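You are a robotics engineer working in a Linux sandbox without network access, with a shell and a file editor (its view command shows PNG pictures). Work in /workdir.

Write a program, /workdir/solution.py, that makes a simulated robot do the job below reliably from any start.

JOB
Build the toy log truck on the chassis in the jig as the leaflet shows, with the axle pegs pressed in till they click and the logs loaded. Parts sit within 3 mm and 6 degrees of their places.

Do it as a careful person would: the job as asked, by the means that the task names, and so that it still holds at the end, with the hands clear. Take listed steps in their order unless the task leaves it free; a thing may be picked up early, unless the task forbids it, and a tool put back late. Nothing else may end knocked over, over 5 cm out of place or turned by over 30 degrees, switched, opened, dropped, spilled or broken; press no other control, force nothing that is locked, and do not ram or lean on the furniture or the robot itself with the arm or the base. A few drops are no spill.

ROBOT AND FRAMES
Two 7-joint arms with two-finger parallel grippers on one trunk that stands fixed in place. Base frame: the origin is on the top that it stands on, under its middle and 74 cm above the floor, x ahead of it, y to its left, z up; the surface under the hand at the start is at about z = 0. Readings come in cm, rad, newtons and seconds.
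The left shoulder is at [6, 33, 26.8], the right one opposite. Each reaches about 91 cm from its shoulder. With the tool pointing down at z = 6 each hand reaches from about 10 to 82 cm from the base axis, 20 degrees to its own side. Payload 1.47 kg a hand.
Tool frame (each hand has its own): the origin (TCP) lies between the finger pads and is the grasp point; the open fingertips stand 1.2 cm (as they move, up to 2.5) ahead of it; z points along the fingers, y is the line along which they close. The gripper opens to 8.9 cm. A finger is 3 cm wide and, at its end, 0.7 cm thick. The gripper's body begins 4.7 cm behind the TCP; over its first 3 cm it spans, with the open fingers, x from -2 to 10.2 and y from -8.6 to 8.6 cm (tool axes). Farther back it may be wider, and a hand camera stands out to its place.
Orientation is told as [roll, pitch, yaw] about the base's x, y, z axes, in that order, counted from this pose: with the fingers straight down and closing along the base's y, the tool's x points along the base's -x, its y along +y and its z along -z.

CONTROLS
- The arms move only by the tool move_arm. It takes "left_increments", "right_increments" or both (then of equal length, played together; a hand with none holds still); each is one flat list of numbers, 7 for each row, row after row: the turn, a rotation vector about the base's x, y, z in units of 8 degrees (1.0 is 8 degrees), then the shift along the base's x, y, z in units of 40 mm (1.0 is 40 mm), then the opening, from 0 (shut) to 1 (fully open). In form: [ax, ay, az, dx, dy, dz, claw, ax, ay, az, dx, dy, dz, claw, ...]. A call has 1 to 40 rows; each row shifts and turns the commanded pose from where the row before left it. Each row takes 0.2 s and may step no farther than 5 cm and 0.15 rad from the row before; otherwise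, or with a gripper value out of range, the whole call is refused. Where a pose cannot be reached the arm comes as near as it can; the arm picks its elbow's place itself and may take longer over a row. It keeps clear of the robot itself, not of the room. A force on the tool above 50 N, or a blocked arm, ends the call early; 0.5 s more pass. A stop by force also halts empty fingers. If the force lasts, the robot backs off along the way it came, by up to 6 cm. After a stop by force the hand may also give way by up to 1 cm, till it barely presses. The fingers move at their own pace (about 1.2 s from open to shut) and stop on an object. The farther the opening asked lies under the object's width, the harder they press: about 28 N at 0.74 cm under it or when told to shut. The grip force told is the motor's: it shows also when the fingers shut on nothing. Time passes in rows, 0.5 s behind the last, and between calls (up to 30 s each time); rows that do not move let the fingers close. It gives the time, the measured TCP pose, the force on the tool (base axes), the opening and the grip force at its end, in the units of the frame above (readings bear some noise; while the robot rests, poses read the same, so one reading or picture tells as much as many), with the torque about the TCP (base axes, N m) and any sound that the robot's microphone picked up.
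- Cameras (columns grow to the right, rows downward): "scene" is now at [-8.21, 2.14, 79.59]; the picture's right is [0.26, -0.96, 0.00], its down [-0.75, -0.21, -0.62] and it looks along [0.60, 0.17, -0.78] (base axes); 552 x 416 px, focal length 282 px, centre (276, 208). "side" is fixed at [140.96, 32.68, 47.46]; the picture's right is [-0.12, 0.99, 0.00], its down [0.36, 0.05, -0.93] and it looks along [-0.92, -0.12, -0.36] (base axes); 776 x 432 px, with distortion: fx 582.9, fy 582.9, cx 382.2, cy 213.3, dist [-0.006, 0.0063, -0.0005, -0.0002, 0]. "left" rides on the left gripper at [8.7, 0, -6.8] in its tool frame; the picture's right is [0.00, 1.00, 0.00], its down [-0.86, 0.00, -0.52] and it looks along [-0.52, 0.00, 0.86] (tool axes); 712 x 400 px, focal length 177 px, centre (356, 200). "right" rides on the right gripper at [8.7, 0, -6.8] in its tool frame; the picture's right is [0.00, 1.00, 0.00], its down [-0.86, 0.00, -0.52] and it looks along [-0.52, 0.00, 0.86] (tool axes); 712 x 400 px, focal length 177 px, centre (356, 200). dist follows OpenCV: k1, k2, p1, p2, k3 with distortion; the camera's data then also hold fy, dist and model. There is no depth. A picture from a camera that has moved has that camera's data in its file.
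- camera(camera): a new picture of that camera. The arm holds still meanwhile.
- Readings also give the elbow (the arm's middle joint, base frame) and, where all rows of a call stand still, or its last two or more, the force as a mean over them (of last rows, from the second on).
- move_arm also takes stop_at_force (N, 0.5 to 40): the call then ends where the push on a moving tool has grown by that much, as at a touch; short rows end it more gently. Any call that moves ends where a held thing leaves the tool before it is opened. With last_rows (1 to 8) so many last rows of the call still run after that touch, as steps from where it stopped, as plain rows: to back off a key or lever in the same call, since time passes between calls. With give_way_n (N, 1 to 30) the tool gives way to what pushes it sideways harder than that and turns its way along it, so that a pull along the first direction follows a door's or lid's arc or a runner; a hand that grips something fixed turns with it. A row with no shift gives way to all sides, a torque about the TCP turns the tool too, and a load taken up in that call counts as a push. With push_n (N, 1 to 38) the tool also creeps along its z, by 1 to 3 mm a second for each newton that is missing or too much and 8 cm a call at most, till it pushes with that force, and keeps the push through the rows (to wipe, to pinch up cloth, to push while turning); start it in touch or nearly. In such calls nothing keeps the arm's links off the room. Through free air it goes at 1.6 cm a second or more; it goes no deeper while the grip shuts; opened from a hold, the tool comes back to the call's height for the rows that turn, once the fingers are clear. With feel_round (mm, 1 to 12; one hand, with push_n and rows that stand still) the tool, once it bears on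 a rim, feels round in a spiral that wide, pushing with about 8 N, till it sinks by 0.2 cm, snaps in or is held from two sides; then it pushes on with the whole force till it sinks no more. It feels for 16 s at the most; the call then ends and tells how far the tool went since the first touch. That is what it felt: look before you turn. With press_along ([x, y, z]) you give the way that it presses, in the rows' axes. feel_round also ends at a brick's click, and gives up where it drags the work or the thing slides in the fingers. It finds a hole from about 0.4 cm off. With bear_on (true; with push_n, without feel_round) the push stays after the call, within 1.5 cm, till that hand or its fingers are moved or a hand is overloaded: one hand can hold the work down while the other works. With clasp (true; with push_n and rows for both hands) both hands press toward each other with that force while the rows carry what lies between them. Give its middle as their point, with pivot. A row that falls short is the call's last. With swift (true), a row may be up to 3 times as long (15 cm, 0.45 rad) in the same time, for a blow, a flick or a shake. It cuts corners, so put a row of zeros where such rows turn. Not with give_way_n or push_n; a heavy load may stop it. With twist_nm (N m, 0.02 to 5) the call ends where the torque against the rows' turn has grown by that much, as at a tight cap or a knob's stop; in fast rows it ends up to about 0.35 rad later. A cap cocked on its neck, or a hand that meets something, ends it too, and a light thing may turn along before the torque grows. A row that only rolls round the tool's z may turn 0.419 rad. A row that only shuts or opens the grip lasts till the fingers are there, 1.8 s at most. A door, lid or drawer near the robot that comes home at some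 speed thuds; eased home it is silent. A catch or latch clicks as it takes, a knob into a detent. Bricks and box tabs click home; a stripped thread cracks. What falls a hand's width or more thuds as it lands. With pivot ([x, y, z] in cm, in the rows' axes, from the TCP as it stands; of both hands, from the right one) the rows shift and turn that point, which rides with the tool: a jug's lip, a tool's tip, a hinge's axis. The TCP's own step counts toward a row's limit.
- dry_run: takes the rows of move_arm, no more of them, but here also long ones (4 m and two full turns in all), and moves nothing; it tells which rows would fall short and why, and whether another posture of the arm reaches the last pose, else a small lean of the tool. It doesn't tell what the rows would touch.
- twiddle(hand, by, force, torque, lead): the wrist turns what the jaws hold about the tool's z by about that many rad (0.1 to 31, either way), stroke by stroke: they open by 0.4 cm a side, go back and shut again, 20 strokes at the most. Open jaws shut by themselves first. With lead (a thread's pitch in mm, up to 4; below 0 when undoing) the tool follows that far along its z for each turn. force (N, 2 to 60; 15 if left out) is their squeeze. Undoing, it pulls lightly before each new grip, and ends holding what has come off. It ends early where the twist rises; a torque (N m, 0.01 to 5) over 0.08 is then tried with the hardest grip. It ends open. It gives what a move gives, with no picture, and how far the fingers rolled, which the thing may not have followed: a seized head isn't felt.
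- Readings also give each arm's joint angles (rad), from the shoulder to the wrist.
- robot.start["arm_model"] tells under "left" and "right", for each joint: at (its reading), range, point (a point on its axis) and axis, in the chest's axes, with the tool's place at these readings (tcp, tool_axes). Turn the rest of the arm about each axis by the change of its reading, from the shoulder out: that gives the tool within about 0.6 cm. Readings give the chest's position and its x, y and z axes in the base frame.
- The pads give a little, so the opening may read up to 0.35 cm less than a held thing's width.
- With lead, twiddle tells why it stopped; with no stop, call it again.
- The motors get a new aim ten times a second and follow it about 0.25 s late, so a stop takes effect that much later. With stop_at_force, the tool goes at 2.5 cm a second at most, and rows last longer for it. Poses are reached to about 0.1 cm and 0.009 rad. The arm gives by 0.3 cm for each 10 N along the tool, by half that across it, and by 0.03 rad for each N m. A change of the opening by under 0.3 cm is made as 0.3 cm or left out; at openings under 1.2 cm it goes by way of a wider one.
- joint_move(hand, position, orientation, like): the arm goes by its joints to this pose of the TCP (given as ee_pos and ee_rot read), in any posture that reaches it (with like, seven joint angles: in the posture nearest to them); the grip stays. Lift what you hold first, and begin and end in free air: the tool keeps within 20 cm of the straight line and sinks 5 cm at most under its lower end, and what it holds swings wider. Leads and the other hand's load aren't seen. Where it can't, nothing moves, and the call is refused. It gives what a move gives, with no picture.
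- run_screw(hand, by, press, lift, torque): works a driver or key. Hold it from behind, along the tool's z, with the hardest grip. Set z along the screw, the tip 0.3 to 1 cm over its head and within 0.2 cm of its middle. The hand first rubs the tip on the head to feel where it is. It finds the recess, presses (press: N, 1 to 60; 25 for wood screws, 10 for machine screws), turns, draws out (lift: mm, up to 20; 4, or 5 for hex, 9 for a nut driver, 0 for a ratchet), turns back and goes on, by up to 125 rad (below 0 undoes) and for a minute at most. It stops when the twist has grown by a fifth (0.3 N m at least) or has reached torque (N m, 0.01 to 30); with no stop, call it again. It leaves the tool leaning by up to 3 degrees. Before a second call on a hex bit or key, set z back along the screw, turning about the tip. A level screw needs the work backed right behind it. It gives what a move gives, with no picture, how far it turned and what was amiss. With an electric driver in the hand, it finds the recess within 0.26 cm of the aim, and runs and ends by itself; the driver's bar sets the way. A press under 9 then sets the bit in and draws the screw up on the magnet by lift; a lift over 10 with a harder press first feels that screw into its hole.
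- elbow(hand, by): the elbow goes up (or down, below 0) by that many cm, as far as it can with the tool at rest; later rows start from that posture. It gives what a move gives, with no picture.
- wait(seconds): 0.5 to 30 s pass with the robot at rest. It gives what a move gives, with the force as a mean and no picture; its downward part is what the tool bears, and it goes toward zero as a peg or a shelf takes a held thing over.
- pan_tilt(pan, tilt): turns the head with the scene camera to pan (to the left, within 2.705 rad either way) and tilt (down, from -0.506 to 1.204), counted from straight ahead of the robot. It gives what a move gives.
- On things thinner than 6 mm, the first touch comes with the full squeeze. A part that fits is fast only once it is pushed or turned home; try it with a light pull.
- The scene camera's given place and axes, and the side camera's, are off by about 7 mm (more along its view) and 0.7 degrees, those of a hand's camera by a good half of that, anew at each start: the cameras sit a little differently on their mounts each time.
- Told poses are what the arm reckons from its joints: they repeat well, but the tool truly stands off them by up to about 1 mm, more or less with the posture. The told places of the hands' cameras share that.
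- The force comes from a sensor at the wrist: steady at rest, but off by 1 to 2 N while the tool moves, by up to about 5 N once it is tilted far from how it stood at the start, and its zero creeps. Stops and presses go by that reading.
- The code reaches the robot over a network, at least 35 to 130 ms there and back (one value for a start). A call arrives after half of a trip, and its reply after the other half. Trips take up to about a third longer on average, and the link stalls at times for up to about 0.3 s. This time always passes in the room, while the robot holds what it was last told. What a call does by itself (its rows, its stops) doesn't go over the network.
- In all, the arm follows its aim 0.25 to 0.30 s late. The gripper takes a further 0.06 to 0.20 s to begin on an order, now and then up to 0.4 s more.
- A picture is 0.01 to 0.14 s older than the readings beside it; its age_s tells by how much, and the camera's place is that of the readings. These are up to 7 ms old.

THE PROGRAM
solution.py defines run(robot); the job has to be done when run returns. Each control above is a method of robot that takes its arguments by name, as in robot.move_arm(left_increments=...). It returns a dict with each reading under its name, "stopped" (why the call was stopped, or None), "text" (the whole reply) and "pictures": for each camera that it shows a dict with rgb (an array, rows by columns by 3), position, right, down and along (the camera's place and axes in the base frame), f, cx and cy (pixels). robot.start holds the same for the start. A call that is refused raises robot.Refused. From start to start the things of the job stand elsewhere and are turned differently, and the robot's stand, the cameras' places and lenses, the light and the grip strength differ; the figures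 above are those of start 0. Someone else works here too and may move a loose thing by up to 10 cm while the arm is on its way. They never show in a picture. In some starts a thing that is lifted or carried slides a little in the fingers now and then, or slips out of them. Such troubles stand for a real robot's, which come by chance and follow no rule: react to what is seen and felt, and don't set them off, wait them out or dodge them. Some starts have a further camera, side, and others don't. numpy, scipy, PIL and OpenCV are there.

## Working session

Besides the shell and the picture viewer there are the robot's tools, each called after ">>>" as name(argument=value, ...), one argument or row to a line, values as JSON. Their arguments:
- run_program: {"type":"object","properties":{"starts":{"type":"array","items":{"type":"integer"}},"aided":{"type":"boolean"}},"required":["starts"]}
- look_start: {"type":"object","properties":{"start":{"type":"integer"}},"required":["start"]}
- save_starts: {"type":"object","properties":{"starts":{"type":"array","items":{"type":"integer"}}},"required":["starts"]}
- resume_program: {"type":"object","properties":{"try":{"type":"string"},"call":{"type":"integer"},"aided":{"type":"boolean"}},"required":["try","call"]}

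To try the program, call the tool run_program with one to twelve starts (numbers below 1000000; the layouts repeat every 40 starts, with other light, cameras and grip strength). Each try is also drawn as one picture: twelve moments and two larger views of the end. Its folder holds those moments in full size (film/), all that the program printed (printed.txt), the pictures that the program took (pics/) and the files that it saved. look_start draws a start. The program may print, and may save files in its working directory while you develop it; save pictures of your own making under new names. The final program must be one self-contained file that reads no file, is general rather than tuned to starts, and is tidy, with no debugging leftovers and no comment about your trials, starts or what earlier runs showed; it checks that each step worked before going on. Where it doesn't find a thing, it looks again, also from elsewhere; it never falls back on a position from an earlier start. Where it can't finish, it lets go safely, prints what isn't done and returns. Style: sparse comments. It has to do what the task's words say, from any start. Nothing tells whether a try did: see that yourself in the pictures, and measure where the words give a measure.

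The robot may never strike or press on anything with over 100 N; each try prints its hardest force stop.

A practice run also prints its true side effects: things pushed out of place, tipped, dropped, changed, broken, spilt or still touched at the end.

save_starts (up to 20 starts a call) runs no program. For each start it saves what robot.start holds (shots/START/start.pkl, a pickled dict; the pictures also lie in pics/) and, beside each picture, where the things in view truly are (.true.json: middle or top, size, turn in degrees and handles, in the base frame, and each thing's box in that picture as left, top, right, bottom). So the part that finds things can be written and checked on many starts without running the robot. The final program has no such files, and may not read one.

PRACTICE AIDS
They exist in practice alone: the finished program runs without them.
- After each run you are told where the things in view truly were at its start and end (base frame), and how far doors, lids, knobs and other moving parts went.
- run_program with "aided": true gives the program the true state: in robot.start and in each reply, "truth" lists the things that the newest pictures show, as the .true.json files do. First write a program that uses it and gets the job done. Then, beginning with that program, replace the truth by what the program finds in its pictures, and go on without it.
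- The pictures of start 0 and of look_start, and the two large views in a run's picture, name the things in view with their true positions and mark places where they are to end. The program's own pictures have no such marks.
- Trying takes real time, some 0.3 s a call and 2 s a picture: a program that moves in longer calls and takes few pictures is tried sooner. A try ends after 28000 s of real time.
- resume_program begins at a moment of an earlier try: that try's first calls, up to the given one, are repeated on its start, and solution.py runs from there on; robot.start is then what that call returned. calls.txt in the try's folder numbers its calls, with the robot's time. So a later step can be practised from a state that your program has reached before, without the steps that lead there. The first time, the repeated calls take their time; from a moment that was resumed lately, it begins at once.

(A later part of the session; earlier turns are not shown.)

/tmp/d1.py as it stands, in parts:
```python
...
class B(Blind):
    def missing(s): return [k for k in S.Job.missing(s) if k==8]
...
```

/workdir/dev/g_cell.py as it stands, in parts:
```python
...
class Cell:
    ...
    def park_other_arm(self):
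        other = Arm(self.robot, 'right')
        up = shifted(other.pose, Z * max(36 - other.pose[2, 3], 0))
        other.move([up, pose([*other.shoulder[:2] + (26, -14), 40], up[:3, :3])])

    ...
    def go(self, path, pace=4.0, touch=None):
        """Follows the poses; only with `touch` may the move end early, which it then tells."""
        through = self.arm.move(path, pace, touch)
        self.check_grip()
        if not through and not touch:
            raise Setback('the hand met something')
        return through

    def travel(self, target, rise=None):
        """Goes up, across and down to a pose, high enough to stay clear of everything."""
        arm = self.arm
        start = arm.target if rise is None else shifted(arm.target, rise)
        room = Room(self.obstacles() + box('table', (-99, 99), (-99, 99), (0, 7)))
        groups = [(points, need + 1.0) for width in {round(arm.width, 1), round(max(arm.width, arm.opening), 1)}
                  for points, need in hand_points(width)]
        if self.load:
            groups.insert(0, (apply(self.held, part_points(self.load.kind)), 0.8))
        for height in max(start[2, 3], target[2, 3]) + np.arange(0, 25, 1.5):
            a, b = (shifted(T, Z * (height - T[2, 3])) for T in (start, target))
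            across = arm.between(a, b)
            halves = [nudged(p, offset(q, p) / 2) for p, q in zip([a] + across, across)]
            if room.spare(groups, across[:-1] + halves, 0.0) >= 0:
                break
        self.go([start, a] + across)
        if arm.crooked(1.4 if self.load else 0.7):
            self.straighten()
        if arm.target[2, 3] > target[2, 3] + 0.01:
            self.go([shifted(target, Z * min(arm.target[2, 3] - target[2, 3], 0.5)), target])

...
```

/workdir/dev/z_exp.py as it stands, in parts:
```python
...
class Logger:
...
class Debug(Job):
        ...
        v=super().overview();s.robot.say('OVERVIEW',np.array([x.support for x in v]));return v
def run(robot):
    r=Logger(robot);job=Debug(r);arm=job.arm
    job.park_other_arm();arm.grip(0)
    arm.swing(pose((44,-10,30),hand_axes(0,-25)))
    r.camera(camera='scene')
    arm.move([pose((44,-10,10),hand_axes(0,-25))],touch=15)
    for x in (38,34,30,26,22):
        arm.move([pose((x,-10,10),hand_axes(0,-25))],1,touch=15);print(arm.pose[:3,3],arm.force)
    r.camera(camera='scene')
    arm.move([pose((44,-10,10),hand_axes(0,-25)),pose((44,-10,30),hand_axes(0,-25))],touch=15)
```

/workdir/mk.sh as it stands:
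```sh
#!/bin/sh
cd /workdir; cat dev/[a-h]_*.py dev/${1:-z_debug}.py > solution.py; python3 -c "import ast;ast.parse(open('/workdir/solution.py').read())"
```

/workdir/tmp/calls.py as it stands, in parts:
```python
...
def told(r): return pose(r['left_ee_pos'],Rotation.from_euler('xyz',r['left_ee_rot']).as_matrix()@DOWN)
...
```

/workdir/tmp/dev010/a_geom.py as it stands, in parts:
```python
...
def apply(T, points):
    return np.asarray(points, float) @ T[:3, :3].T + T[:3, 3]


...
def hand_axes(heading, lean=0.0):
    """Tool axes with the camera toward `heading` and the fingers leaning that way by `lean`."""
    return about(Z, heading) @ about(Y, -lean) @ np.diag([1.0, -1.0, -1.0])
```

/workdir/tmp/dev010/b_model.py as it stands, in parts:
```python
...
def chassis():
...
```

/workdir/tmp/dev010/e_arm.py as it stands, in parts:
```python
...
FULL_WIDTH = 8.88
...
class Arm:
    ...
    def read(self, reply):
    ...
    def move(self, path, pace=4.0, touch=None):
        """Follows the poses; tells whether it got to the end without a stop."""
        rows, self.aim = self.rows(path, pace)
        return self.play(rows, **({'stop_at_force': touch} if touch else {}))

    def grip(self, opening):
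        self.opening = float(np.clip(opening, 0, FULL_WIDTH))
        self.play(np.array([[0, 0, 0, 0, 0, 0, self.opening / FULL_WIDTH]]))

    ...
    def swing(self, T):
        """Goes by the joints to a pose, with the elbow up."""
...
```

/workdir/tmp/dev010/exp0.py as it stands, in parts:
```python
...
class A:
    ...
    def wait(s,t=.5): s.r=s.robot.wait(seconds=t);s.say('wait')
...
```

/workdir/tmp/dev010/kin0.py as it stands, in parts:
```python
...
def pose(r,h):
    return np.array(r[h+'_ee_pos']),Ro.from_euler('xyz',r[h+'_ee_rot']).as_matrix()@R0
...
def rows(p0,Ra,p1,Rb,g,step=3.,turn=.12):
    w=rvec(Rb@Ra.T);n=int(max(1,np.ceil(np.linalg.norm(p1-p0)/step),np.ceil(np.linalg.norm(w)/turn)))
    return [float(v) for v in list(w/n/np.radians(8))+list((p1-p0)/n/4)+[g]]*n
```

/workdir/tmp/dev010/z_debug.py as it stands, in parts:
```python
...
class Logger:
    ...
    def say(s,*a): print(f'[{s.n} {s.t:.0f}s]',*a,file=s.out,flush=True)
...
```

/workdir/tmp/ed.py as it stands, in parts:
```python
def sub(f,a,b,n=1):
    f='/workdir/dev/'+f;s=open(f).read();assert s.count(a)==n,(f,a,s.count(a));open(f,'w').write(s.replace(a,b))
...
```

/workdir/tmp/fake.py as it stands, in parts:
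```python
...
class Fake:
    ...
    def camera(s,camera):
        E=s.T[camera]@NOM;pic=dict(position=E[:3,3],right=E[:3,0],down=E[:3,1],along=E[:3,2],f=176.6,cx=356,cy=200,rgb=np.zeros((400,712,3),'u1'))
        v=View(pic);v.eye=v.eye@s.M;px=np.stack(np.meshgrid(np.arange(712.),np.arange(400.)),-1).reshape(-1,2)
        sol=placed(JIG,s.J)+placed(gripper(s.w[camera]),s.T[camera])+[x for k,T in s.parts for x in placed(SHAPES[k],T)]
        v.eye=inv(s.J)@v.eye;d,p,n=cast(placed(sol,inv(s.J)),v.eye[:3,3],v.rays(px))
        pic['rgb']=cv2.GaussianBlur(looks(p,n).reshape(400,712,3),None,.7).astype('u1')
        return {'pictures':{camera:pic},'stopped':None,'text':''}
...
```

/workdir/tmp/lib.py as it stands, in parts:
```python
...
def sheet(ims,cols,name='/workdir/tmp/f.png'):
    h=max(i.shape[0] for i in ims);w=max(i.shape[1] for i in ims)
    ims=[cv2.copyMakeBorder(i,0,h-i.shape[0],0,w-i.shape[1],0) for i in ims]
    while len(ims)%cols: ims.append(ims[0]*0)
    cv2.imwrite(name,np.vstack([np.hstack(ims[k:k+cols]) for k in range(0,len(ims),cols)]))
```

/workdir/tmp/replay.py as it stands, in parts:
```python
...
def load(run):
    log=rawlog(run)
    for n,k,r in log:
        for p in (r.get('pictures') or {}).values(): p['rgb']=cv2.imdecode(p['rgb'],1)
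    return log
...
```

View /workdir/tmp/f.png

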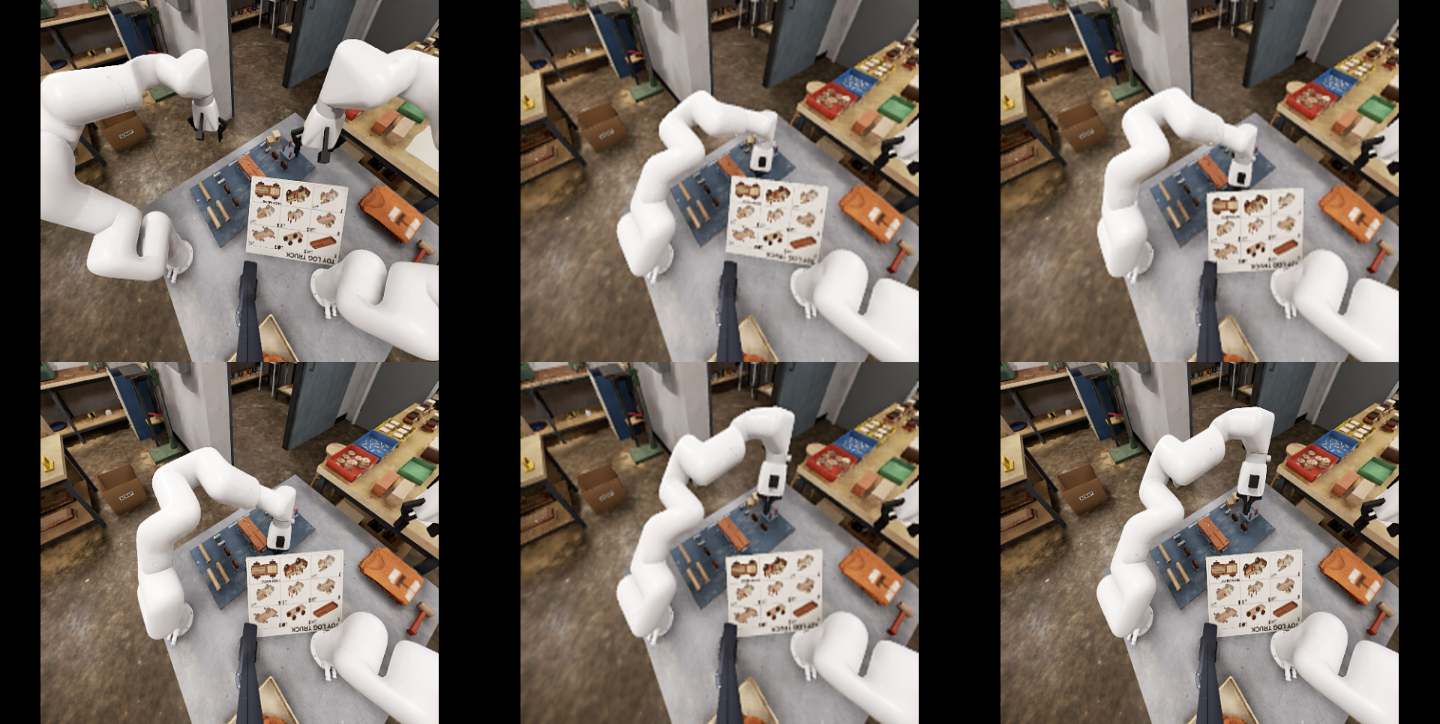

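```bash
cd /workdir; export OMP_NUM_THREADS=1 OPENBLAS_NUM_THREADS=1; cat > /tmp/d4.py <<'EOF'
exec(open('/workdir/tmp/replay.py').read())
log=load('012_start10');ps=[r['pictures']['scene'] for n,k,r in log if n=='camera']
sheet([cv2.resize(p['rgb'][170:350,250:450,::-1],None,fx=3.5,fy=3.5) for p in ps],2)
pickle.dump(ps,open('/tmp/ps.pkl','wb'))
for n,k,r in log: print(n,r.get('stopped'),r.get('left_ee_pos'),r.get('left_force'))
EOF
python3 /tmp/d4.py
```

```text
start None [44.58, 24.36, 29.02] [0.0, 0.0, 0.0]
move_arm None [44.58, 24.35, 29.02] [-0.1, 0.0, 0.0]
move_arm None [44.59, 24.36, 29.01] [-0.1, 0.0, 0.0]
joint_move None [43.99, -9.95, 30.04] [0.5, -0.4, -0.2]
camera None None None
move_arm None [44.01, -9.99, 10.02] [0.5, -0.2, -0.4]
move_arm None [38.16, -9.86, 10.06] [3.7, 1.7, -0.1]
move_arm stopped in row 5 (left hand): the force on the tool changed by as much as was asked; the commanded pose now lies on the row's line, as far along as the tool got [35.93, -9.38, 10.17] [0.6, -0.1, 0.0]
move_arm stopped in row 3 (left hand): the force on the tool changed by as much as was asked; the commanded pose now lies on the row's line, as far along as the tool got [35.13, -8.93, 10.35] [2.4, 0.4, -0.8]
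move_arm stopped in row 3 (left hand): the force on the tool changed by as much as was asked; the commanded pose now lies on the row's line, as far along as the tool got [34.95, -8.92, 10.78] [3.1, 0.3, -1.1]
move_arm stopped in row 3 (left hand): the force on the tool changed by as much as was asked; the commanded pose now lies on the row's line, as far along as the tool got [34.77, -8.92, 11.33] [2.9, 0.3, -1.0]
camera None None None
move_arm None [44.02, -9.99, 29.93] [0.3, -0.2, -0.2]
```

View /workdir/tmp/f.png

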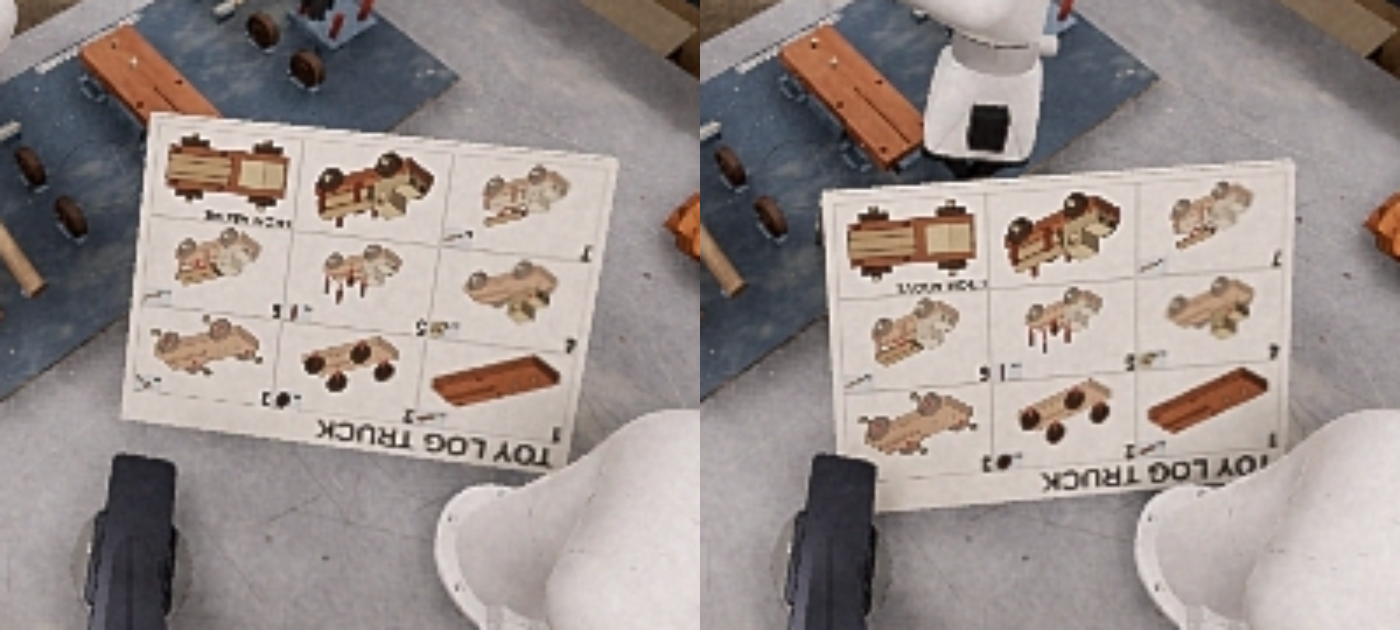

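```bash
cd /workdir; python3 - <<'EOF'
s=open('/workdir/dev/z_debug.py').read()
s=s[:s.index('def run(robot):')]+'''def run(robot):
    r=Logger(robot);job=Debug(r);arm=job.arm
    r.wait(seconds=3);r.camera(camera='side');r.camera(camera='scene')
    job.park_other_arm();arm.grip(0)
    arm.move([pose((52,18,38),arm.pose[:3,:3])])
    arm.swing(pose((56,14,34),hand_axes(0,-25)))
    arm.move([pose((54,14,16),hand_axes(0,-25))],touch=15)
    r.camera(camera='side')
    for x in (46,42,38,34,30):
        arm.move([pose((x,14,16),hand_axes(0,-25))],1,touch=10);print(arm.pose[:3,3],arm.force)
    r.camera(camera='side')
    arm.move([pose((50,14,16),hand_axes(0,-25)),pose((50,14,33),hand_axes(0,-25))],touch=15)
    r.camera(camera='side');r.camera(camera='scene')
'''
open('/workdir/dev/z_exp.py','w').write(s)
EOF
./mk.sh z_exp
```

```text
(no output)
```

>>> run_program(
  starts=[24],
  aided=true,
)

```text
start 24: the program ran to its end; ended at 55 s after 18 calls; force stops 0; side effects: none; picture: runs/013_start24/film.png
truly, at the start (base frame, cm): log truck cab middle [78.5, -1.8, 4.3], turned -10.0 degrees; walnut truck wheel middle [59.7, 1.7, 3.9], turned 45.0 degrees; walnut truck wheel middle [34.4, 27.3, 3.9], turned -135.0 degrees; walnut truck wheel middle [54.1, -3.9, 3.9], turned 45.0 degrees; walnut truck wheel middle [28.6, 21.5, 3.9], turned 45.0 degrees; red stake middle [65.1, -3.5, 4.3], turned 135.0 degrees; red stake middle [61.2, -7.4, 4.3], turned 135.0 degrees; red stake middle [69.0, -7.4, 4.3], turned 135.0 degrees; red stake middle [65.1, -11.3, 4.3], turned 135.0 degrees; oak toy log middle [24.1, 27.5, 2.5], turned 135.0 degrees; oak toy log middle [20.2, 31.4, 2.5], turned 135.0 degrees; oak toy log middle [32.2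, 39.9, 2.5], turned 135.0 degrees; headed axle peg middle [67.8, 10.0, 3.2], turned -135.0 degrees; headed axle peg middle [42.5, 35.3, 3.2], turned -138.0 degrees; headed axle peg middle [64.3, 6.4, 3.2], turned -135.0 degrees; headed axle peg middle [39.0, 31.7, 3.2], turned 47.0 degrees
truly, at the end (base frame, cm): log truck cab middle [78.5, -1.8, 4.3], turned -10.0 degrees; walnut truck wheel middle [59.7, 1.7, 3.9], turned 45.0 degrees; walnut truck wheel middle [32.3, 29.3, 2.4], turned -45.0 degrees; walnut truck wheel middle [54.1, -3.9, 3.9], turned 45.0 degrees; walnut truck wheel middle [26.6, 23.6, 2.4], turned -45.0 degrees; red stake middle [65.1, -3.5, 4.3], turned 135.0 degrees; red stake middle [61.2, -7.4, 4.3], turned 135.0 degrees; red stake middle [69.0, -7.4, 4.3], turned 135.0 degrees; red stake middle [65.1, -11.3, 4.3], turned 135.0 degrees; oak toy log middle [24.1, 27.5, 2.5], turned 135.0 degrees; oak toy log middle [20.1, 31.4, 2.5], turned 134.0 degrees; oak toy log middle [32.2, 39.9, 2.5], turned 135.0 degrees; headed axle peg middle [67.8, 10.0, 3.2], turned -135.0 degrees; headed axle peg middle [42.5, 35.3, 3.2], turned -135.0 degrees; headed axle peg middle [64.3, 6.4, 3.2], turned -135.0 degrees; headed axle peg middle [39.0, 31.7, 3.2], turned 45.0 degrees
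[45.78 14.04 15.86] [-0.1 -0.7 -0.2]
[41.88 14.04 15.99] [ 1.  -0.6  0.6]
[37.86 14.   15.92] [ 0.7 -0.2  0. ]
[33.96 14.04 15.93] [ 3.  -1.9 -0.2]
[30.87 14.08 16.09] [ 2.  -0.1  0.1]
```

```bash
cd /workdir; cat > /tmp/d4.py <<'EOF'
exec(open('/workdir/tmp/replay.py').read())
log=load('013_start24');ps=[p for n,k,r in log if n=='camera' for p in r['pictures'].values()]
sheet([cv2.resize(p['rgb'][60:416,100:600,::-1],None,fx=.95,fy=.95) for p in ps],3)
EOF
python3 /tmp/d4.py
```

```text
(no output)
```

View /workdir/tmp/f.png

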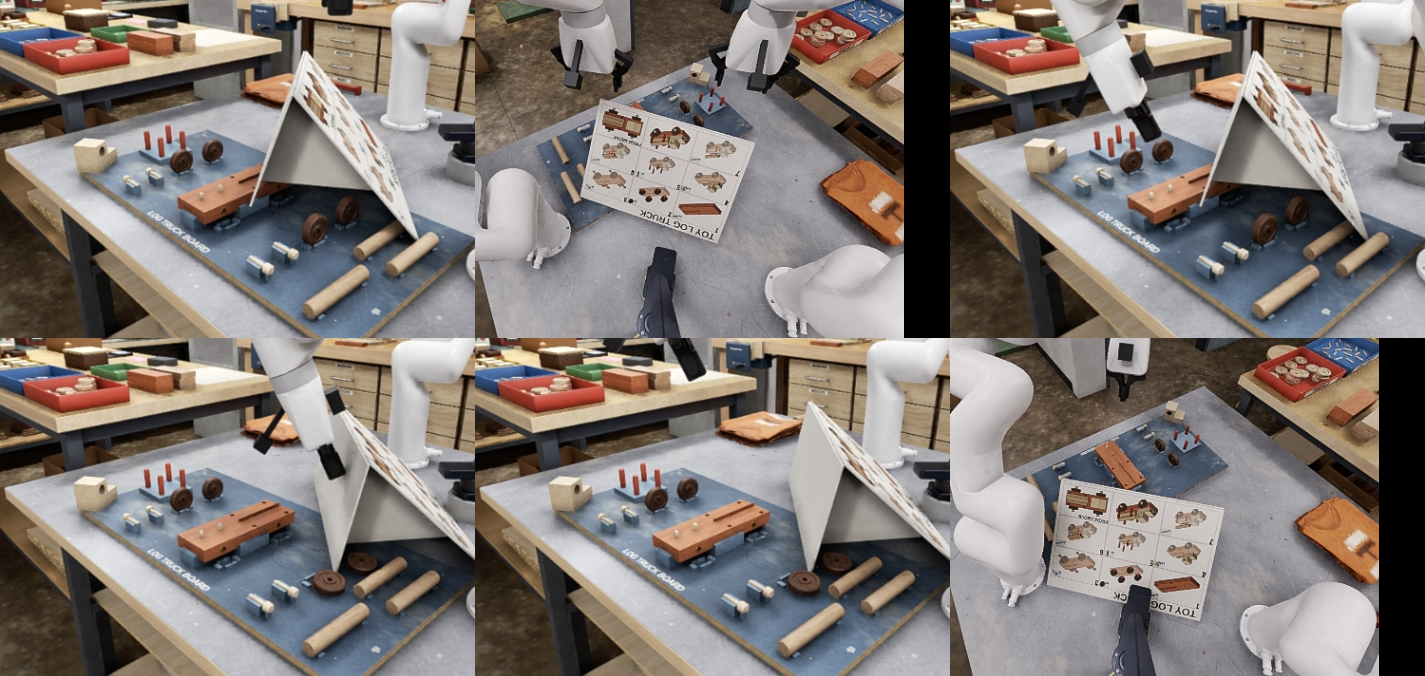

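```bash
cd /workdir; export OMP_NUM_THREADS=1 OPENBLAS_NUM_THREADS=1
python3 - <<'EOF'
exec(open('/workdir/tmp/ed.py').read())
sub('g_cell.py',"        self.go([start, a] + across)\n","        self.go([start, a] + across, 2.6 if self.load else 4.0)\n")
s=open('/workdir/dev/z_debug.py').read()
s=s.replace("def run(robot):","""class Drops(Debug):
    def __init__(s,r):
        super().__init__(r);s.rng=np.random.default_rng(int(abs(s.arm.told[0,3])*1000));s.drops=set(s.rng.choice(16,4,replace=False).tolist());r.say('DROPS',s.drops)
        play=s.arm.play
        def play2(rows,**o):
            if s.armed and s.load:
                s.armed=False;rows=np.array(rows);k=s.rng.integers(1,max(2,len(rows)-2));rows[k:,6]=min(1,(s.width+1.2)/FULL_WIDTH);rows=rows[:k+3];r.say('DROP',s.load.kind,k)
                ok=play(rows,**o);s.arm.aim=s.arm.told;return ok
            return play(rows,**o)
        s.armed=False;s.arm.play=play2
    def put(s,*a):
        step=s.missing()[0];s.armed=step in s.drops;s.drops.discard(step);super().put(*a)
def run(robot):""").replace("job=Debug(r)","job=Drops(r)")
open('/workdir/dev/z_drop.py','w').write(s)
EOF
./mk.sh z_drop
```

```text
(no output)
```

>>> run_program(
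  starts=[1,7,9,12,19,26,33,37],
  aided=true,
)

```text
start 1: the program ran to its end; ended at 1017 s after 684 calls; force stops 0; side effects: none; picture: runs/014_start1/film.png
truly, at the start (base frame, cm): log truck cab middle [71.1, -11.4, 4.3], turned 65.0 degrees; walnut truck wheel middle [66.8, 8.8, 3.9], turned 45.0 degrees; walnut truck wheel middle [41.3, 34.2, 3.9], turned 45.0 degrees; walnut truck wheel middle [61.1, 3.1, 3.9], turned 45.0 degrees; walnut truck wheel middle [35.7, 28.6, 3.9], turned 45.0 degrees; red stake middle [72.1, 3.5, 4.3], turned 135.0 degrees; red stake middle [68.2, -0.4, 4.3], turned 135.0 degrees; red stake middle [76.0, -0.4, 4.3], turned 135.0 degrees; red stake middle [72.1, -4.3, 4.3], turned 135.0 degrees; oak toy log middle [31.2, 34.6, 2.5], turned 135.0 degrees; oak toy log middle [27.3, 38.5, 2.5], turned 135.0 degrees; oak toy log middle [39.3, 47.0, 2.5], turned 135.0 degrees; headed axle peg middle [74.9, 17.0, 3.2], turned -136.0 degrees; headed axle peg middle [49.6, 42.3, 3.2], turned -135.0 degrees; headed axle peg middle [71.3, 13.5, 3.2], turned -136.0 degrees; headed axle peg middle [46.1, 38.8, 3.2], turned -135.0 degrees
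truly, at the end (base frame, cm): log truck cab middle [58.4, 25.9, 8.1], turned 135.0 degrees; walnut truck wheel middle [62.0, 23.0, 3.9], turned -134.0 degrees; walnut truck wheel middle [55.6, 29.5, 3.9], turned -135.0 degrees; walnut truck wheel middle [52.9, 13.9, 3.9], turned 45.0 degrees; walnut truck wheel middle [46.5, 20.4, 3.9], turned 46.0 degrees; red stake middle [51.2, 23.0, 6.8], turned 165.0 degrees; red stake middle [50.0, 13.0, 6.8], turned 76.0 degrees; red stake middle [55.6, 18.7, 6.8], turned -164.0 degrees; red stake middle [45.5, 17.4, 6.8], turned 165.0 degrees; oak toy log middle [51.6, 17.1, 6.3], turned 135.0 degrees; oak toy log middle [49.8, 19.2, 6.3], turned 135.0 degrees; oak toy log middle [50.6, 18.0, 8.0], turned 135.0 degrees; headed axle peg middle [61.7, 23.3, 3.9], turned -135.0 degrees; headed axle peg middle [55.8, 29.1, 3.9], turned -134.0 degrees; headed axle peg middle [52.7, 14.2, 3.9], turned -133.0 degrees; headed axle peg middle [46.8, 20.0, 3.9], turned -135.0 degrees
Setback: the wheel does not go in
Setback: the peg slipped out of the fingers
Setback: the peg slipped out of the fingers
Setback: the stake slipped out of the fingers
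Setback: the stake slipped out of the fingers
The truck is built.

start 7: the program ran to its end; ended at 947 s after 596 calls; force stops 0; side effects: none; picture: runs/014_start7/film.png
truly, at the start (base frame, cm): log truck cab middle [65.7, 41.9, 2.9], turned 51.0 degrees; walnut truck wheel middle [66.8, 15.9, 3.9], turned 45.0 degrees; walnut truck wheel middle [41.3, 41.3, 3.9], turned 45.0 degrees; walnut truck wheel middle [61.1, 10.2, 3.9], turned 45.0 degrees; walnut truck wheel middle [35.7, 35.7, 3.9], turned 45.0 degrees; red stake middle [72.1, 10.6, 4.3], turned 135.0 degrees; red stake middle [68.2, 6.7, 4.3], turned 135.0 degrees; red stake middle [76.0, 6.7, 4.3], turned 135.0 degrees; red stake middle [72.1, 2.8, 4.3], turned 135.0 degrees; oak toy log middle [31.2, 41.7, 2.5], turned 135.0 degrees; oak toy log middle [27.3, 45.6, 2.5], turned 135.0 degrees; oak toy log middle [39.3, 54.0, 2.5], turned 135.0 degrees; headed axle peg middle [74.9, 24.1, 3.2], turned -136.0 degrees; headed axle peg middle [49.6, 49.4, 3.2], turned -135.0 degrees; headed axle peg middle [71.3, 20.6, 3.2], turned -136.0 degrees; headed axle peg middle [46.1, 45.9, 3.2], turned -135.0 degrees
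truly, at the end (base frame, cm): log truck cab middle [58.4, 33.0, 8.1], turned 135.0 degrees; walnut truck wheel middle [62.0, 30.1, 3.9], turned -135.0 degrees; walnut truck wheel middle [55.6, 36.5, 3.9], turned -135.0 degrees; walnut truck wheel middle [52.9, 21.0, 3.9], turned 45.0 degrees; walnut truck wheel middle [46.5, 27.5, 3.9], turned -135.0 degrees; red stake middle [50.0, 20.1, 6.8], turned -119.0 degrees; red stake middle [51.2, 30.1, 6.8], turned 165.0 degrees; red stake middle [55.6, 25.8, 6.8], turned 150.0 degrees; red stake middle [45.6, 24.4, 6.8], turned -180.0 degrees; oak toy log middle [51.5, 24.3, 6.3], turned 135.0 degrees; oak toy log middle [49.8, 26.2, 6.3], turned 135.0 degrees; oak toy log middle [50.6, 25.2, 8.1], turned 135.0 degrees; headed axle peg middle [52.7, 21.3, 3.9], turned -135.0 degrees; headed axle peg middle [46.8, 27.2, 3.9], turned 45.0 degrees; headed axle peg middle [55.8, 36.2, 3.9], turned -135.0 degrees; headed axle peg middle [61.7, 30.4, 3.9], turned 45.0 degrees
Setback: the wheel slipped out of the fingers
Setback: the peg slipped out of the fingers
Setback: the peg slipped out of the fingers
Setback: the stake slipped out of the fingers
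The truck is built.

start 9: the program ran to its end; ended at 1103 s after 728 calls; force stops 0; side effects: none; picture: runs/014_start9/film.png
truly, at the start (base frame, cm): log truck cab middle [85.5, 6.0, 4.3], turned 73.0 degrees; walnut truck wheel middle [66.8, 8.8, 3.9], turned 45.0 degrees; walnut truck wheel middle [41.3, 34.2, 3.9], turned 45.0 degrees; walnut truck wheel middle [61.1, 3.1, 3.9], turned 45.0 degrees; walnut truck wheel middle [35.7, 28.6, 3.9], turned 45.0 degrees; red stake middle [72.1, 3.5, 4.3], turned 135.0 degrees; red stake middle [68.2, -0.4, 4.3], turned 135.0 degrees; red stake middle [76.0, -0.4, 4.3], turned 135.0 degrees; red stake middle [72.1, -4.3, 4.3], turned 135.0 degrees; oak toy log middle [31.2, 34.6, 2.5], turned 135.0 degrees; oak toy log middle [27.3, 38.5, 2.5], turned 135.0 degrees; oak toy log middle [39.3, 47.0, 2.5], turned 135.0 degrees; headed axle peg middle [74.9, 17.0, 3.2], turned -136.0 degrees; headed axle peg middle [49.6, 42.3, 3.2], turned -135.0 degrees; headed axle peg middle [71.3, 13.5, 3.2], turned -136.0 degrees; headed axle peg middle [46.1, 38.8, 3.2], turned -135.0 degrees
truly, at the end (base frame, cm): log truck cab middle [58.5, 25.9, 8.1], turned 135.0 degrees; walnut truck wheel middle [62.0, 23.0, 3.9], turned -135.0 degrees; walnut truck wheel middle [55.6, 29.4, 3.9], turned -136.0 degrees; walnut truck wheel middle [46.5, 20.4, 3.9], turned 45.0 degrees; walnut truck wheel middle [52.9, 13.9, 3.9], turned -135.0 degrees; red stake middle [51.3, 23.0, 6.8], turned 165.0 degrees; red stake middle [45.5, 17.4, 6.8], turned 165.0 degrees; red stake middle [55.6, 18.6, 6.8], turned -165.0 degrees; red stake middle [50.0, 13.0, 6.8], turned 150.0 degrees; oak toy log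 middle [51.5, 17.0, 6.3], turned 135.0 degrees; oak toy log middle [49.6, 19.0, 6.3], turned 135.0 degrees; oak toy log middle [50.4, 17.9, 8.0], turned 135.0 degrees; headed axle peg middle [52.6, 14.3, 3.9], turned -135.0 degrees; headed axle peg middle [55.9, 29.1, 3.9], turned -135.0 degrees; headed axle peg middle [61.7, 23.3, 3.9], turned 45.0 degrees; headed axle peg middle [46.8, 20.1, 3.9], turned -135.0 degrees
Setback: the wheel slipped out of the fingers
Setback: the wheel slipped out of the fingers
Setback: the wheel does not sit in its place
Setback: the peg slipped out of the fingers
Setback: the cab slipped out of the fingers
The truck is built.

start 12: the program ran to its end; ended at 1552 s after 947 calls; force stops 0; side effects: none; picture: runs/014_start12/film.png
truly, at the start (base frame, cm): log truck cab middle [66.0, -0.5, 4.3], turned -162.0 degrees; walnut truck wheel middle [66.8, 15.9, 3.9], turned 45.0 degrees; walnut truck wheel middle [41.3, 41.3, 3.9], turned 45.0 degrees; walnut truck wheel middle [61.1, 10.2, 3.9], turned 45.0 degrees; walnut truck wheel middle [35.7, 35.7, 3.9], turned 45.0 degrees; red stake middle [72.1, 10.6, 4.3], turned 135.0 degrees; red stake middle [68.2, 6.7, 4.3], turned 135.0 degrees; red stake middle [76.0, 6.7, 4.3], turned 135.0 degrees; red stake middle [72.1, 2.8, 4.3], turned 135.0 degrees; oak toy log middle [31.2, 41.7, 2.5], turned 135.0 degrees; oak toy log middle [27.3, 45.6, 2.5], turned 135.0 degrees; oak toy log middle [39.3, 54.0, 2.5], turned 135.0 degrees; headed axle peg middle [74.9, 24.1, 3.2], turned -136.0 degrees; headed axle peg middle [49.6, 49.4, 3.2], turned -135.0 degrees; headed axle peg middle [71.3, 20.6, 3.2], turned -136.0 degrees; headed axle peg middle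 [46.1, 45.9, 3.2], turned -135.0 degrees
truly, at the end (base frame, cm): log truck cab middle [58.4, 32.9, 8.1], turned 134.0 degrees; walnut truck wheel middle [62.0, 30.0, 3.9], turned -135.0 degrees; walnut truck wheel middle [55.5, 36.5, 3.9], turned -135.0 degrees; walnut truck wheel middle [52.9, 21.0, 3.9], turned 45.0 degrees; walnut truck wheel middle [46.5, 27.5, 3.9], turned 45.0 degrees; red stake middle [51.3, 30.0, 6.8], turned 164.0 degrees; red stake middle [45.5, 24.5, 6.8], turned 149.0 degrees; red stake middle [55.5, 25.8, 6.8], turned 164.0 degrees; red stake middle [49.8, 20.1, 6.8], turned 164.0 degrees; oak toy log middle [51.4, 24.2, 6.3], turned 135.0 degrees; oak toy log middle [49.6, 26.0, 6.3], turned 134.0 degrees; oak toy log middle [50.4, 25.0, 8.1], turned 135.0 degrees; headed axle peg middle [52.6, 21.3, 3.9], turned -135.0 degrees; headed axle peg middle [46.8, 27.2, 3.9], turned -135.0 degrees; headed axle peg middle [55.9, 36.2, 3.9], turned -135.0 degrees; headed axle peg middle [61.8, 30.2, 3.9], turned 45.0 degrees
Setback: the wheel slipped out of the fingers
Setback: the peg slipped out of the fingers
Setback: the peg slipped out of the fingers
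Setback: the stake slipped out of the fingers
Setback: the stake is not where it was
Setback: no stake is to be found
The truck is built.

start 19: the program ran to its end; ended at 1161 s after 660 calls; force stops 0; side effects: none; picture: runs/014_start19/film.png
truly, at the start (base frame, cm): log truck cab middle [63.0, -4.5, 4.3], turned 82.0 degrees; walnut truck wheel middle [66.8, 8.8, 3.9], turned 45.0 degrees; walnut truck wheel middle [41.3, 34.2, 3.9], turned 45.0 degrees; walnut truck wheel middle [61.1, 3.1, 3.9], turned 45.0 degrees; walnut truck wheel middle [35.7, 28.6, 3.9], turned 45.0 degrees; red stake middle [72.1, 3.5, 4.3], turned 135.0 degrees; red stake middle [68.2, -0.4, 4.3], turned 135.0 degrees; red stake middle [76.0, -0.4, 4.3], turned 135.0 degrees; red stake middle [72.1, -4.3, 4.3], turned 135.0 degrees; oak toy log middle [31.2, 34.6, 2.5], turned 135.0 degrees; oak toy log middle [27.3, 38.5, 2.5], turned 135.0 degrees; oak toy log middle [39.3, 47.0, 2.5], turned 135.0 degrees; headed axle peg middle [74.9, 17.0, 3.2], turned -136.0 degrees; headed axle peg middle [49.6, 42.3, 3.2], turned -135.0 degrees; headed axle peg middle [71.3, 13.5, 3.2], turned -136.0 degrees; headed axle peg middle [46.1, 38.8, 3.2], turned -135.0 degrees
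truly, at the end (base frame, cm): log truck cab middle [58.4, 25.9, 8.1], turned 135.0 degrees; walnut truck wheel middle [62.0, 23.0, 3.9], turned -135.0 degrees; walnut truck wheel middle [55.5, 29.4, 3.9], turned -135.0 degrees; walnut truck wheel middle [46.5, 20.4, 3.9], turned 47.0 degrees; walnut truck wheel middle [52.9, 13.9, 3.9], turned 45.0 degrees; red stake middle [51.3, 22.9, 6.8], turned 165.0 degrees; red stake middle [45.6, 17.3, 6.8], turned 165.0 degrees; red stake middle [55.5, 18.7, 6.8], turned 119.0 degrees; red stake middle [49.9, 13.0, 6.8], turned 150.0 degrees; oak toy log middle [51.5, 17.1, 6.3], turned 135.0 degrees; oak toy log middle [45.3, 22.6, 2.5], turned -48.0 degrees; oak toy log middle [39.3, 47.0, 2.5], turned 135.0 degrees; headed axle peg middle [61.7, 23.3, 3.9], turned -135.0 degrees; headed axle peg middle [55.8, 29.2, 3.9], turned -135.0 degrees; headed axle peg middle [52.6, 14.2, 3.9], turned -135.0 degrees; headed axle peg middle [46.8, 20.0, 3.9], turned -135.0 degrees
Setback: the wheel slipped out of the fingers
Setback: the cab slipped out of the fingers
Setback: the stake slipped out of the fingers
Setback: the log slipped out of the fingers
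Setback: the fingers met something at the log
Setback: the log slipped out of the fingers
Setback: there is no way to put the log in
Setback: there is no way to put the log in
Setback: there is no way to put the log in
Setback: there is no way to put the log in
Setback: there is no way to put the log in
Not in place: 2 x log

start 26: the program ran to its end; ended at 550 s after 335 calls; force stops 0; side effects: none; picture: runs/014_start26/film.png
truly, at the start (base frame, cm): log truck cab middle [87.0, 9.2, 4.3], turned 98.0 degrees; walnut truck wheel middle [66.8, 8.8, 3.9], turned 45.0 degrees; walnut truck wheel middle [41.3, 34.2, 3.9], turned 45.0 degrees; walnut truck wheel middle [61.1, 3.1, 3.9], turned 45.0 degrees; walnut truck wheel middle [35.7, 28.6, 3.9], turned 45.0 degrees; red stake middle [72.1, 3.5, 4.3], turned 135.0 degrees; red stake middle [68.2, -0.4, 4.3], turned 135.0 degrees; red stake middle [76.0, -0.4, 4.3], turned 135.0 degrees; red stake middle [72.1, -4.3, 4.3], turned 135.0 degrees; oak toy log middle [31.2, 34.6, 2.5], turned 135.0 degrees; oak toy log middle [27.3, 38.5, 2.5], turned 135.0 degrees; oak toy log middle [39.3, 47.0, 2.5], turned 135.0 degrees; headed axle peg middle [74.9, 17.0, 3.2], turned -136.0 degrees; headed axle peg middle [49.6, 42.3, 3.2], turned -135.0 degrees; headed axle peg middle [71.3, 13.5, 3.2], turned -136.0 degrees; headed axle peg middle [46.1, 38.8, 3.2], turned -135.0 degrees
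truly, at the end (base frame, cm): log truck cab middle [87.0, 9.2, 4.3], turned 98.0 degrees; walnut truck wheel middle [61.9, 23.0, 3.9], turned -132.0 degrees; walnut truck wheel middle [55.5, 29.5, 3.9], turned -135.0 degrees; walnut truck wheel middle [52.9, 13.9, 3.9], turned 45.0 degrees; walnut truck wheel middle [46.5, 20.4, 3.9], turned 45.0 degrees; red stake middle [72.1, 3.5, 4.3], turned 135.0 degrees; red stake middle [68.2, -0.4, 4.3], turned 135.0 degrees; red stake middle [76.0, -0.4, 4.3], turned 135.0 degrees; red stake middle [72.1, -4.3, 4.3], turned 135.0 degrees; oak toy log middle [31.2, 34.6, 2.5], turned 135.0 degrees; oak toy log middle [27.3, 38.5, 2.5], turned 135.0 degrees; oak toy log middle [39.3, 47.0, 2.5], turned 135.0 degrees; headed axle peg middle [71.9, 16.0, 2.0], turned 60.0 degrees; headed axle peg middle [46.8, 20.0, 3.9], turned -135.0 degrees; headed axle peg middle [52.7, 14.2, 3.9], turned -134.0 degrees; headed axle peg middle [61.6, 23.4, 3.9], turned 45.0 degrees
Setback: the peg slipped out of the fingers
Setback: there is no way to put the peg in
Setback: there is no way to put the peg in
Setback: there is no way to put the peg in
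Setback: there is no way to put the peg in
Setback: there is no way to put the peg in
Setback: there is no way to put the peg in
Not in place: 1 x peg, 4 x stake, 3 x log, 1 x cab

start 33: the program ran to its end; ended at 808 s after 494 calls; force stops 0; side effects: none; picture: runs/014_start33/film.png
truly, at the start (base frame, cm): log truck cab middle [51.4, 8.0, 4.3], turned -94.0 degrees; walnut truck wheel middle [66.8, 15.9, 3.9], turned 45.0 degrees; walnut truck wheel middle [41.3, 41.3, 3.9], turned 45.0 degrees; walnut truck wheel middle [61.1, 10.2, 3.9], turned 45.0 degrees; walnut truck wheel middle [35.7, 35.7, 3.9], turned 45.0 degrees; red stake middle [72.1, 10.6, 4.3], turned 135.0 degrees; red stake middle [68.2, 6.7, 4.3], turned 135.0 degrees; red stake middle [76.0, 6.7, 4.3], turned 135.0 degrees; red stake middle [72.1, 2.8, 4.3], turned 135.0 degrees; oak toy log middle [31.2, 41.7, 2.5], turned 135.0 degrees; oak toy log middle [27.3, 45.6, 2.5], turned 135.0 degrees; oak toy log middle [39.3, 54.0, 2.5], turned 135.0 degrees; headed axle peg middle [74.9, 24.1, 3.2], turned -136.0 degrees; headed axle peg middle [49.6, 49.4, 3.2], turned -135.0 degrees; headed axle peg middle [71.3, 20.6, 3.2], turned -136.0 degrees; headed axle peg middle [46.1, 45.9, 3.2], turned -135.0 degrees
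truly, at the end (base frame, cm): log truck cab middle [34.7, 25.3, 4.3], turned -45.0 degrees; walnut truck wheel middle [62.0, 30.1, 3.9], turned -124.0 degrees; walnut truck wheel middle [55.5, 36.5, 3.9], turned -135.0 degrees; walnut truck wheel middle [53.0, 21.0, 3.9], turned 45.0 degrees; walnut truck wheel middle [46.5, 27.4, 3.9], turned 45.0 degrees; red stake middle [72.1, 10.6, 4.3], turned 135.0 degrees; red stake middle [68.2, 6.7, 4.3], turned 135.0 degrees; red stake middle [76.0, 6.7, 4.3], turned 135.0 degrees; red stake middle [72.1, 2.8, 4.3], turned 135.0 degrees; oak toy log middle [31.2, 41.7, 2.5], turned 135.0 degrees; oak toy log middle [27.3, 45.6, 2.5], turned 135.0 degrees; oak toy log middle [39.3, 54.0, 2.5], turned 135.0 degrees; headed axle peg middle [61.7, 30.4, 3.9], turned -134.0 degrees; headed axle peg middle [39.0, 51.2, 2.0], turned 123.0 degrees; headed axle peg middle [52.7, 21.3, 3.9], turned -134.0 degrees; headed axle peg middle [46.8, 27.1, 3.9], turned 44.0 degrees
Setback: the wheel slipped out of the fingers
Setback: the hand does not get to the wheel
Setback: the hand does not get to the wheel
Setback: the peg slipped out of the fingers
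Setback: the peg slipped out of the fingers
Setback: there is no way to put the peg in
Setback: there is no way to put the peg in
Setback: there is no way to put the peg in
Setback: there is no way to put the peg in
Setback: there is no way to put the peg in
Not in place: 1 x peg, 4 x stake, 3 x log, 1 x cab

start 37: the program ran to its end; ended at 856 s after 560 calls; force stops 0; side effects: none; picture: runs/014_start37/film.png
truly, at the start (base frame, cm): log truck cab middle [66.8, 33.7, 3.6], turned 55.0 degrees; walnut truck wheel middle [66.8, 8.8, 3.9], turned 45.0 degrees; walnut truck wheel middle [41.3, 34.2, 3.9], turned 45.0 degrees; walnut truck wheel middle [61.1, 3.1, 3.9], turned 45.0 degrees; walnut truck wheel middle [35.7, 28.6, 3.9], turned 45.0 degrees; red stake middle [72.1, 3.5, 4.3], turned 135.0 degrees; red stake middle [68.2, -0.4, 4.3], turned 135.0 degrees; red stake middle [76.0, -0.4, 4.3], turned 135.0 degrees; red stake middle [72.1, -4.3, 4.3], turned 135.0 degrees; oak toy log middle [31.2, 34.6, 2.5], turned 135.0 degrees; oak toy log middle [27.3, 38.5, 2.5], turned 135.0 degrees; oak toy log middle [39.3, 47.0, 2.5], turned 135.0 degrees; headed axle peg middle [74.9, 17.0, 3.2], turned -136.0 degrees; headed axle peg middle [49.6, 42.3, 3.2], turned -135.0 degrees; headed axle peg middle [71.3, 13.5, 3.2], turned -136.0 degrees; headed axle peg middle [46.1, 38.8, 3.2], turned -135.0 degrees
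truly, at the end (base frame, cm): log truck cab middle [58.4, 25.9, 8.1], turned 135.0 degrees; walnut truck wheel middle [62.0, 23.0, 3.9], turned -135.0 degrees; walnut truck wheel middle [55.5, 29.4, 3.9], turned -135.0 degrees; walnut truck wheel middle [53.0, 14.0, 3.9], turned 45.0 degrees; walnut truck wheel middle [46.5, 20.4, 3.9], turned 45.0 degrees; red stake middle [51.1, 23.1, 6.8], turned 165.0 degrees; red stake middle [45.5, 17.4, 6.8], turned 150.0 degrees; red stake middle [55.6, 18.7, 6.8], turned -165.0 degrees; red stake middle [49.9, 13.0, 6.8], turned 150.0 degrees; oak toy log middle [51.5, 17.2, 6.3], turned 135.0 degrees; oak toy log middle [49.6, 19.1, 6.3], turned 135.0 degrees; oak toy log middle [50.6, 18.2, 8.1], turned 135.0 degrees; headed axle peg middle [61.7, 23.3, 3.9], turned -135.0 degrees; headed axle peg middle [55.9, 29.1, 3.9], turned -136.0 degrees; headed axle peg middle [52.6, 14.3, 3.9], turned -135.0 degrees; headed axle peg middle [46.8, 20.1, 3.9], turned -135.0 degrees
Setback: the wheel slipped out of the fingers
Setback: the cab slipped out of the fingers
Setback: the stake slipped out of the fingers
Setback: the log slipped out of the fingers
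The truck is built.
```

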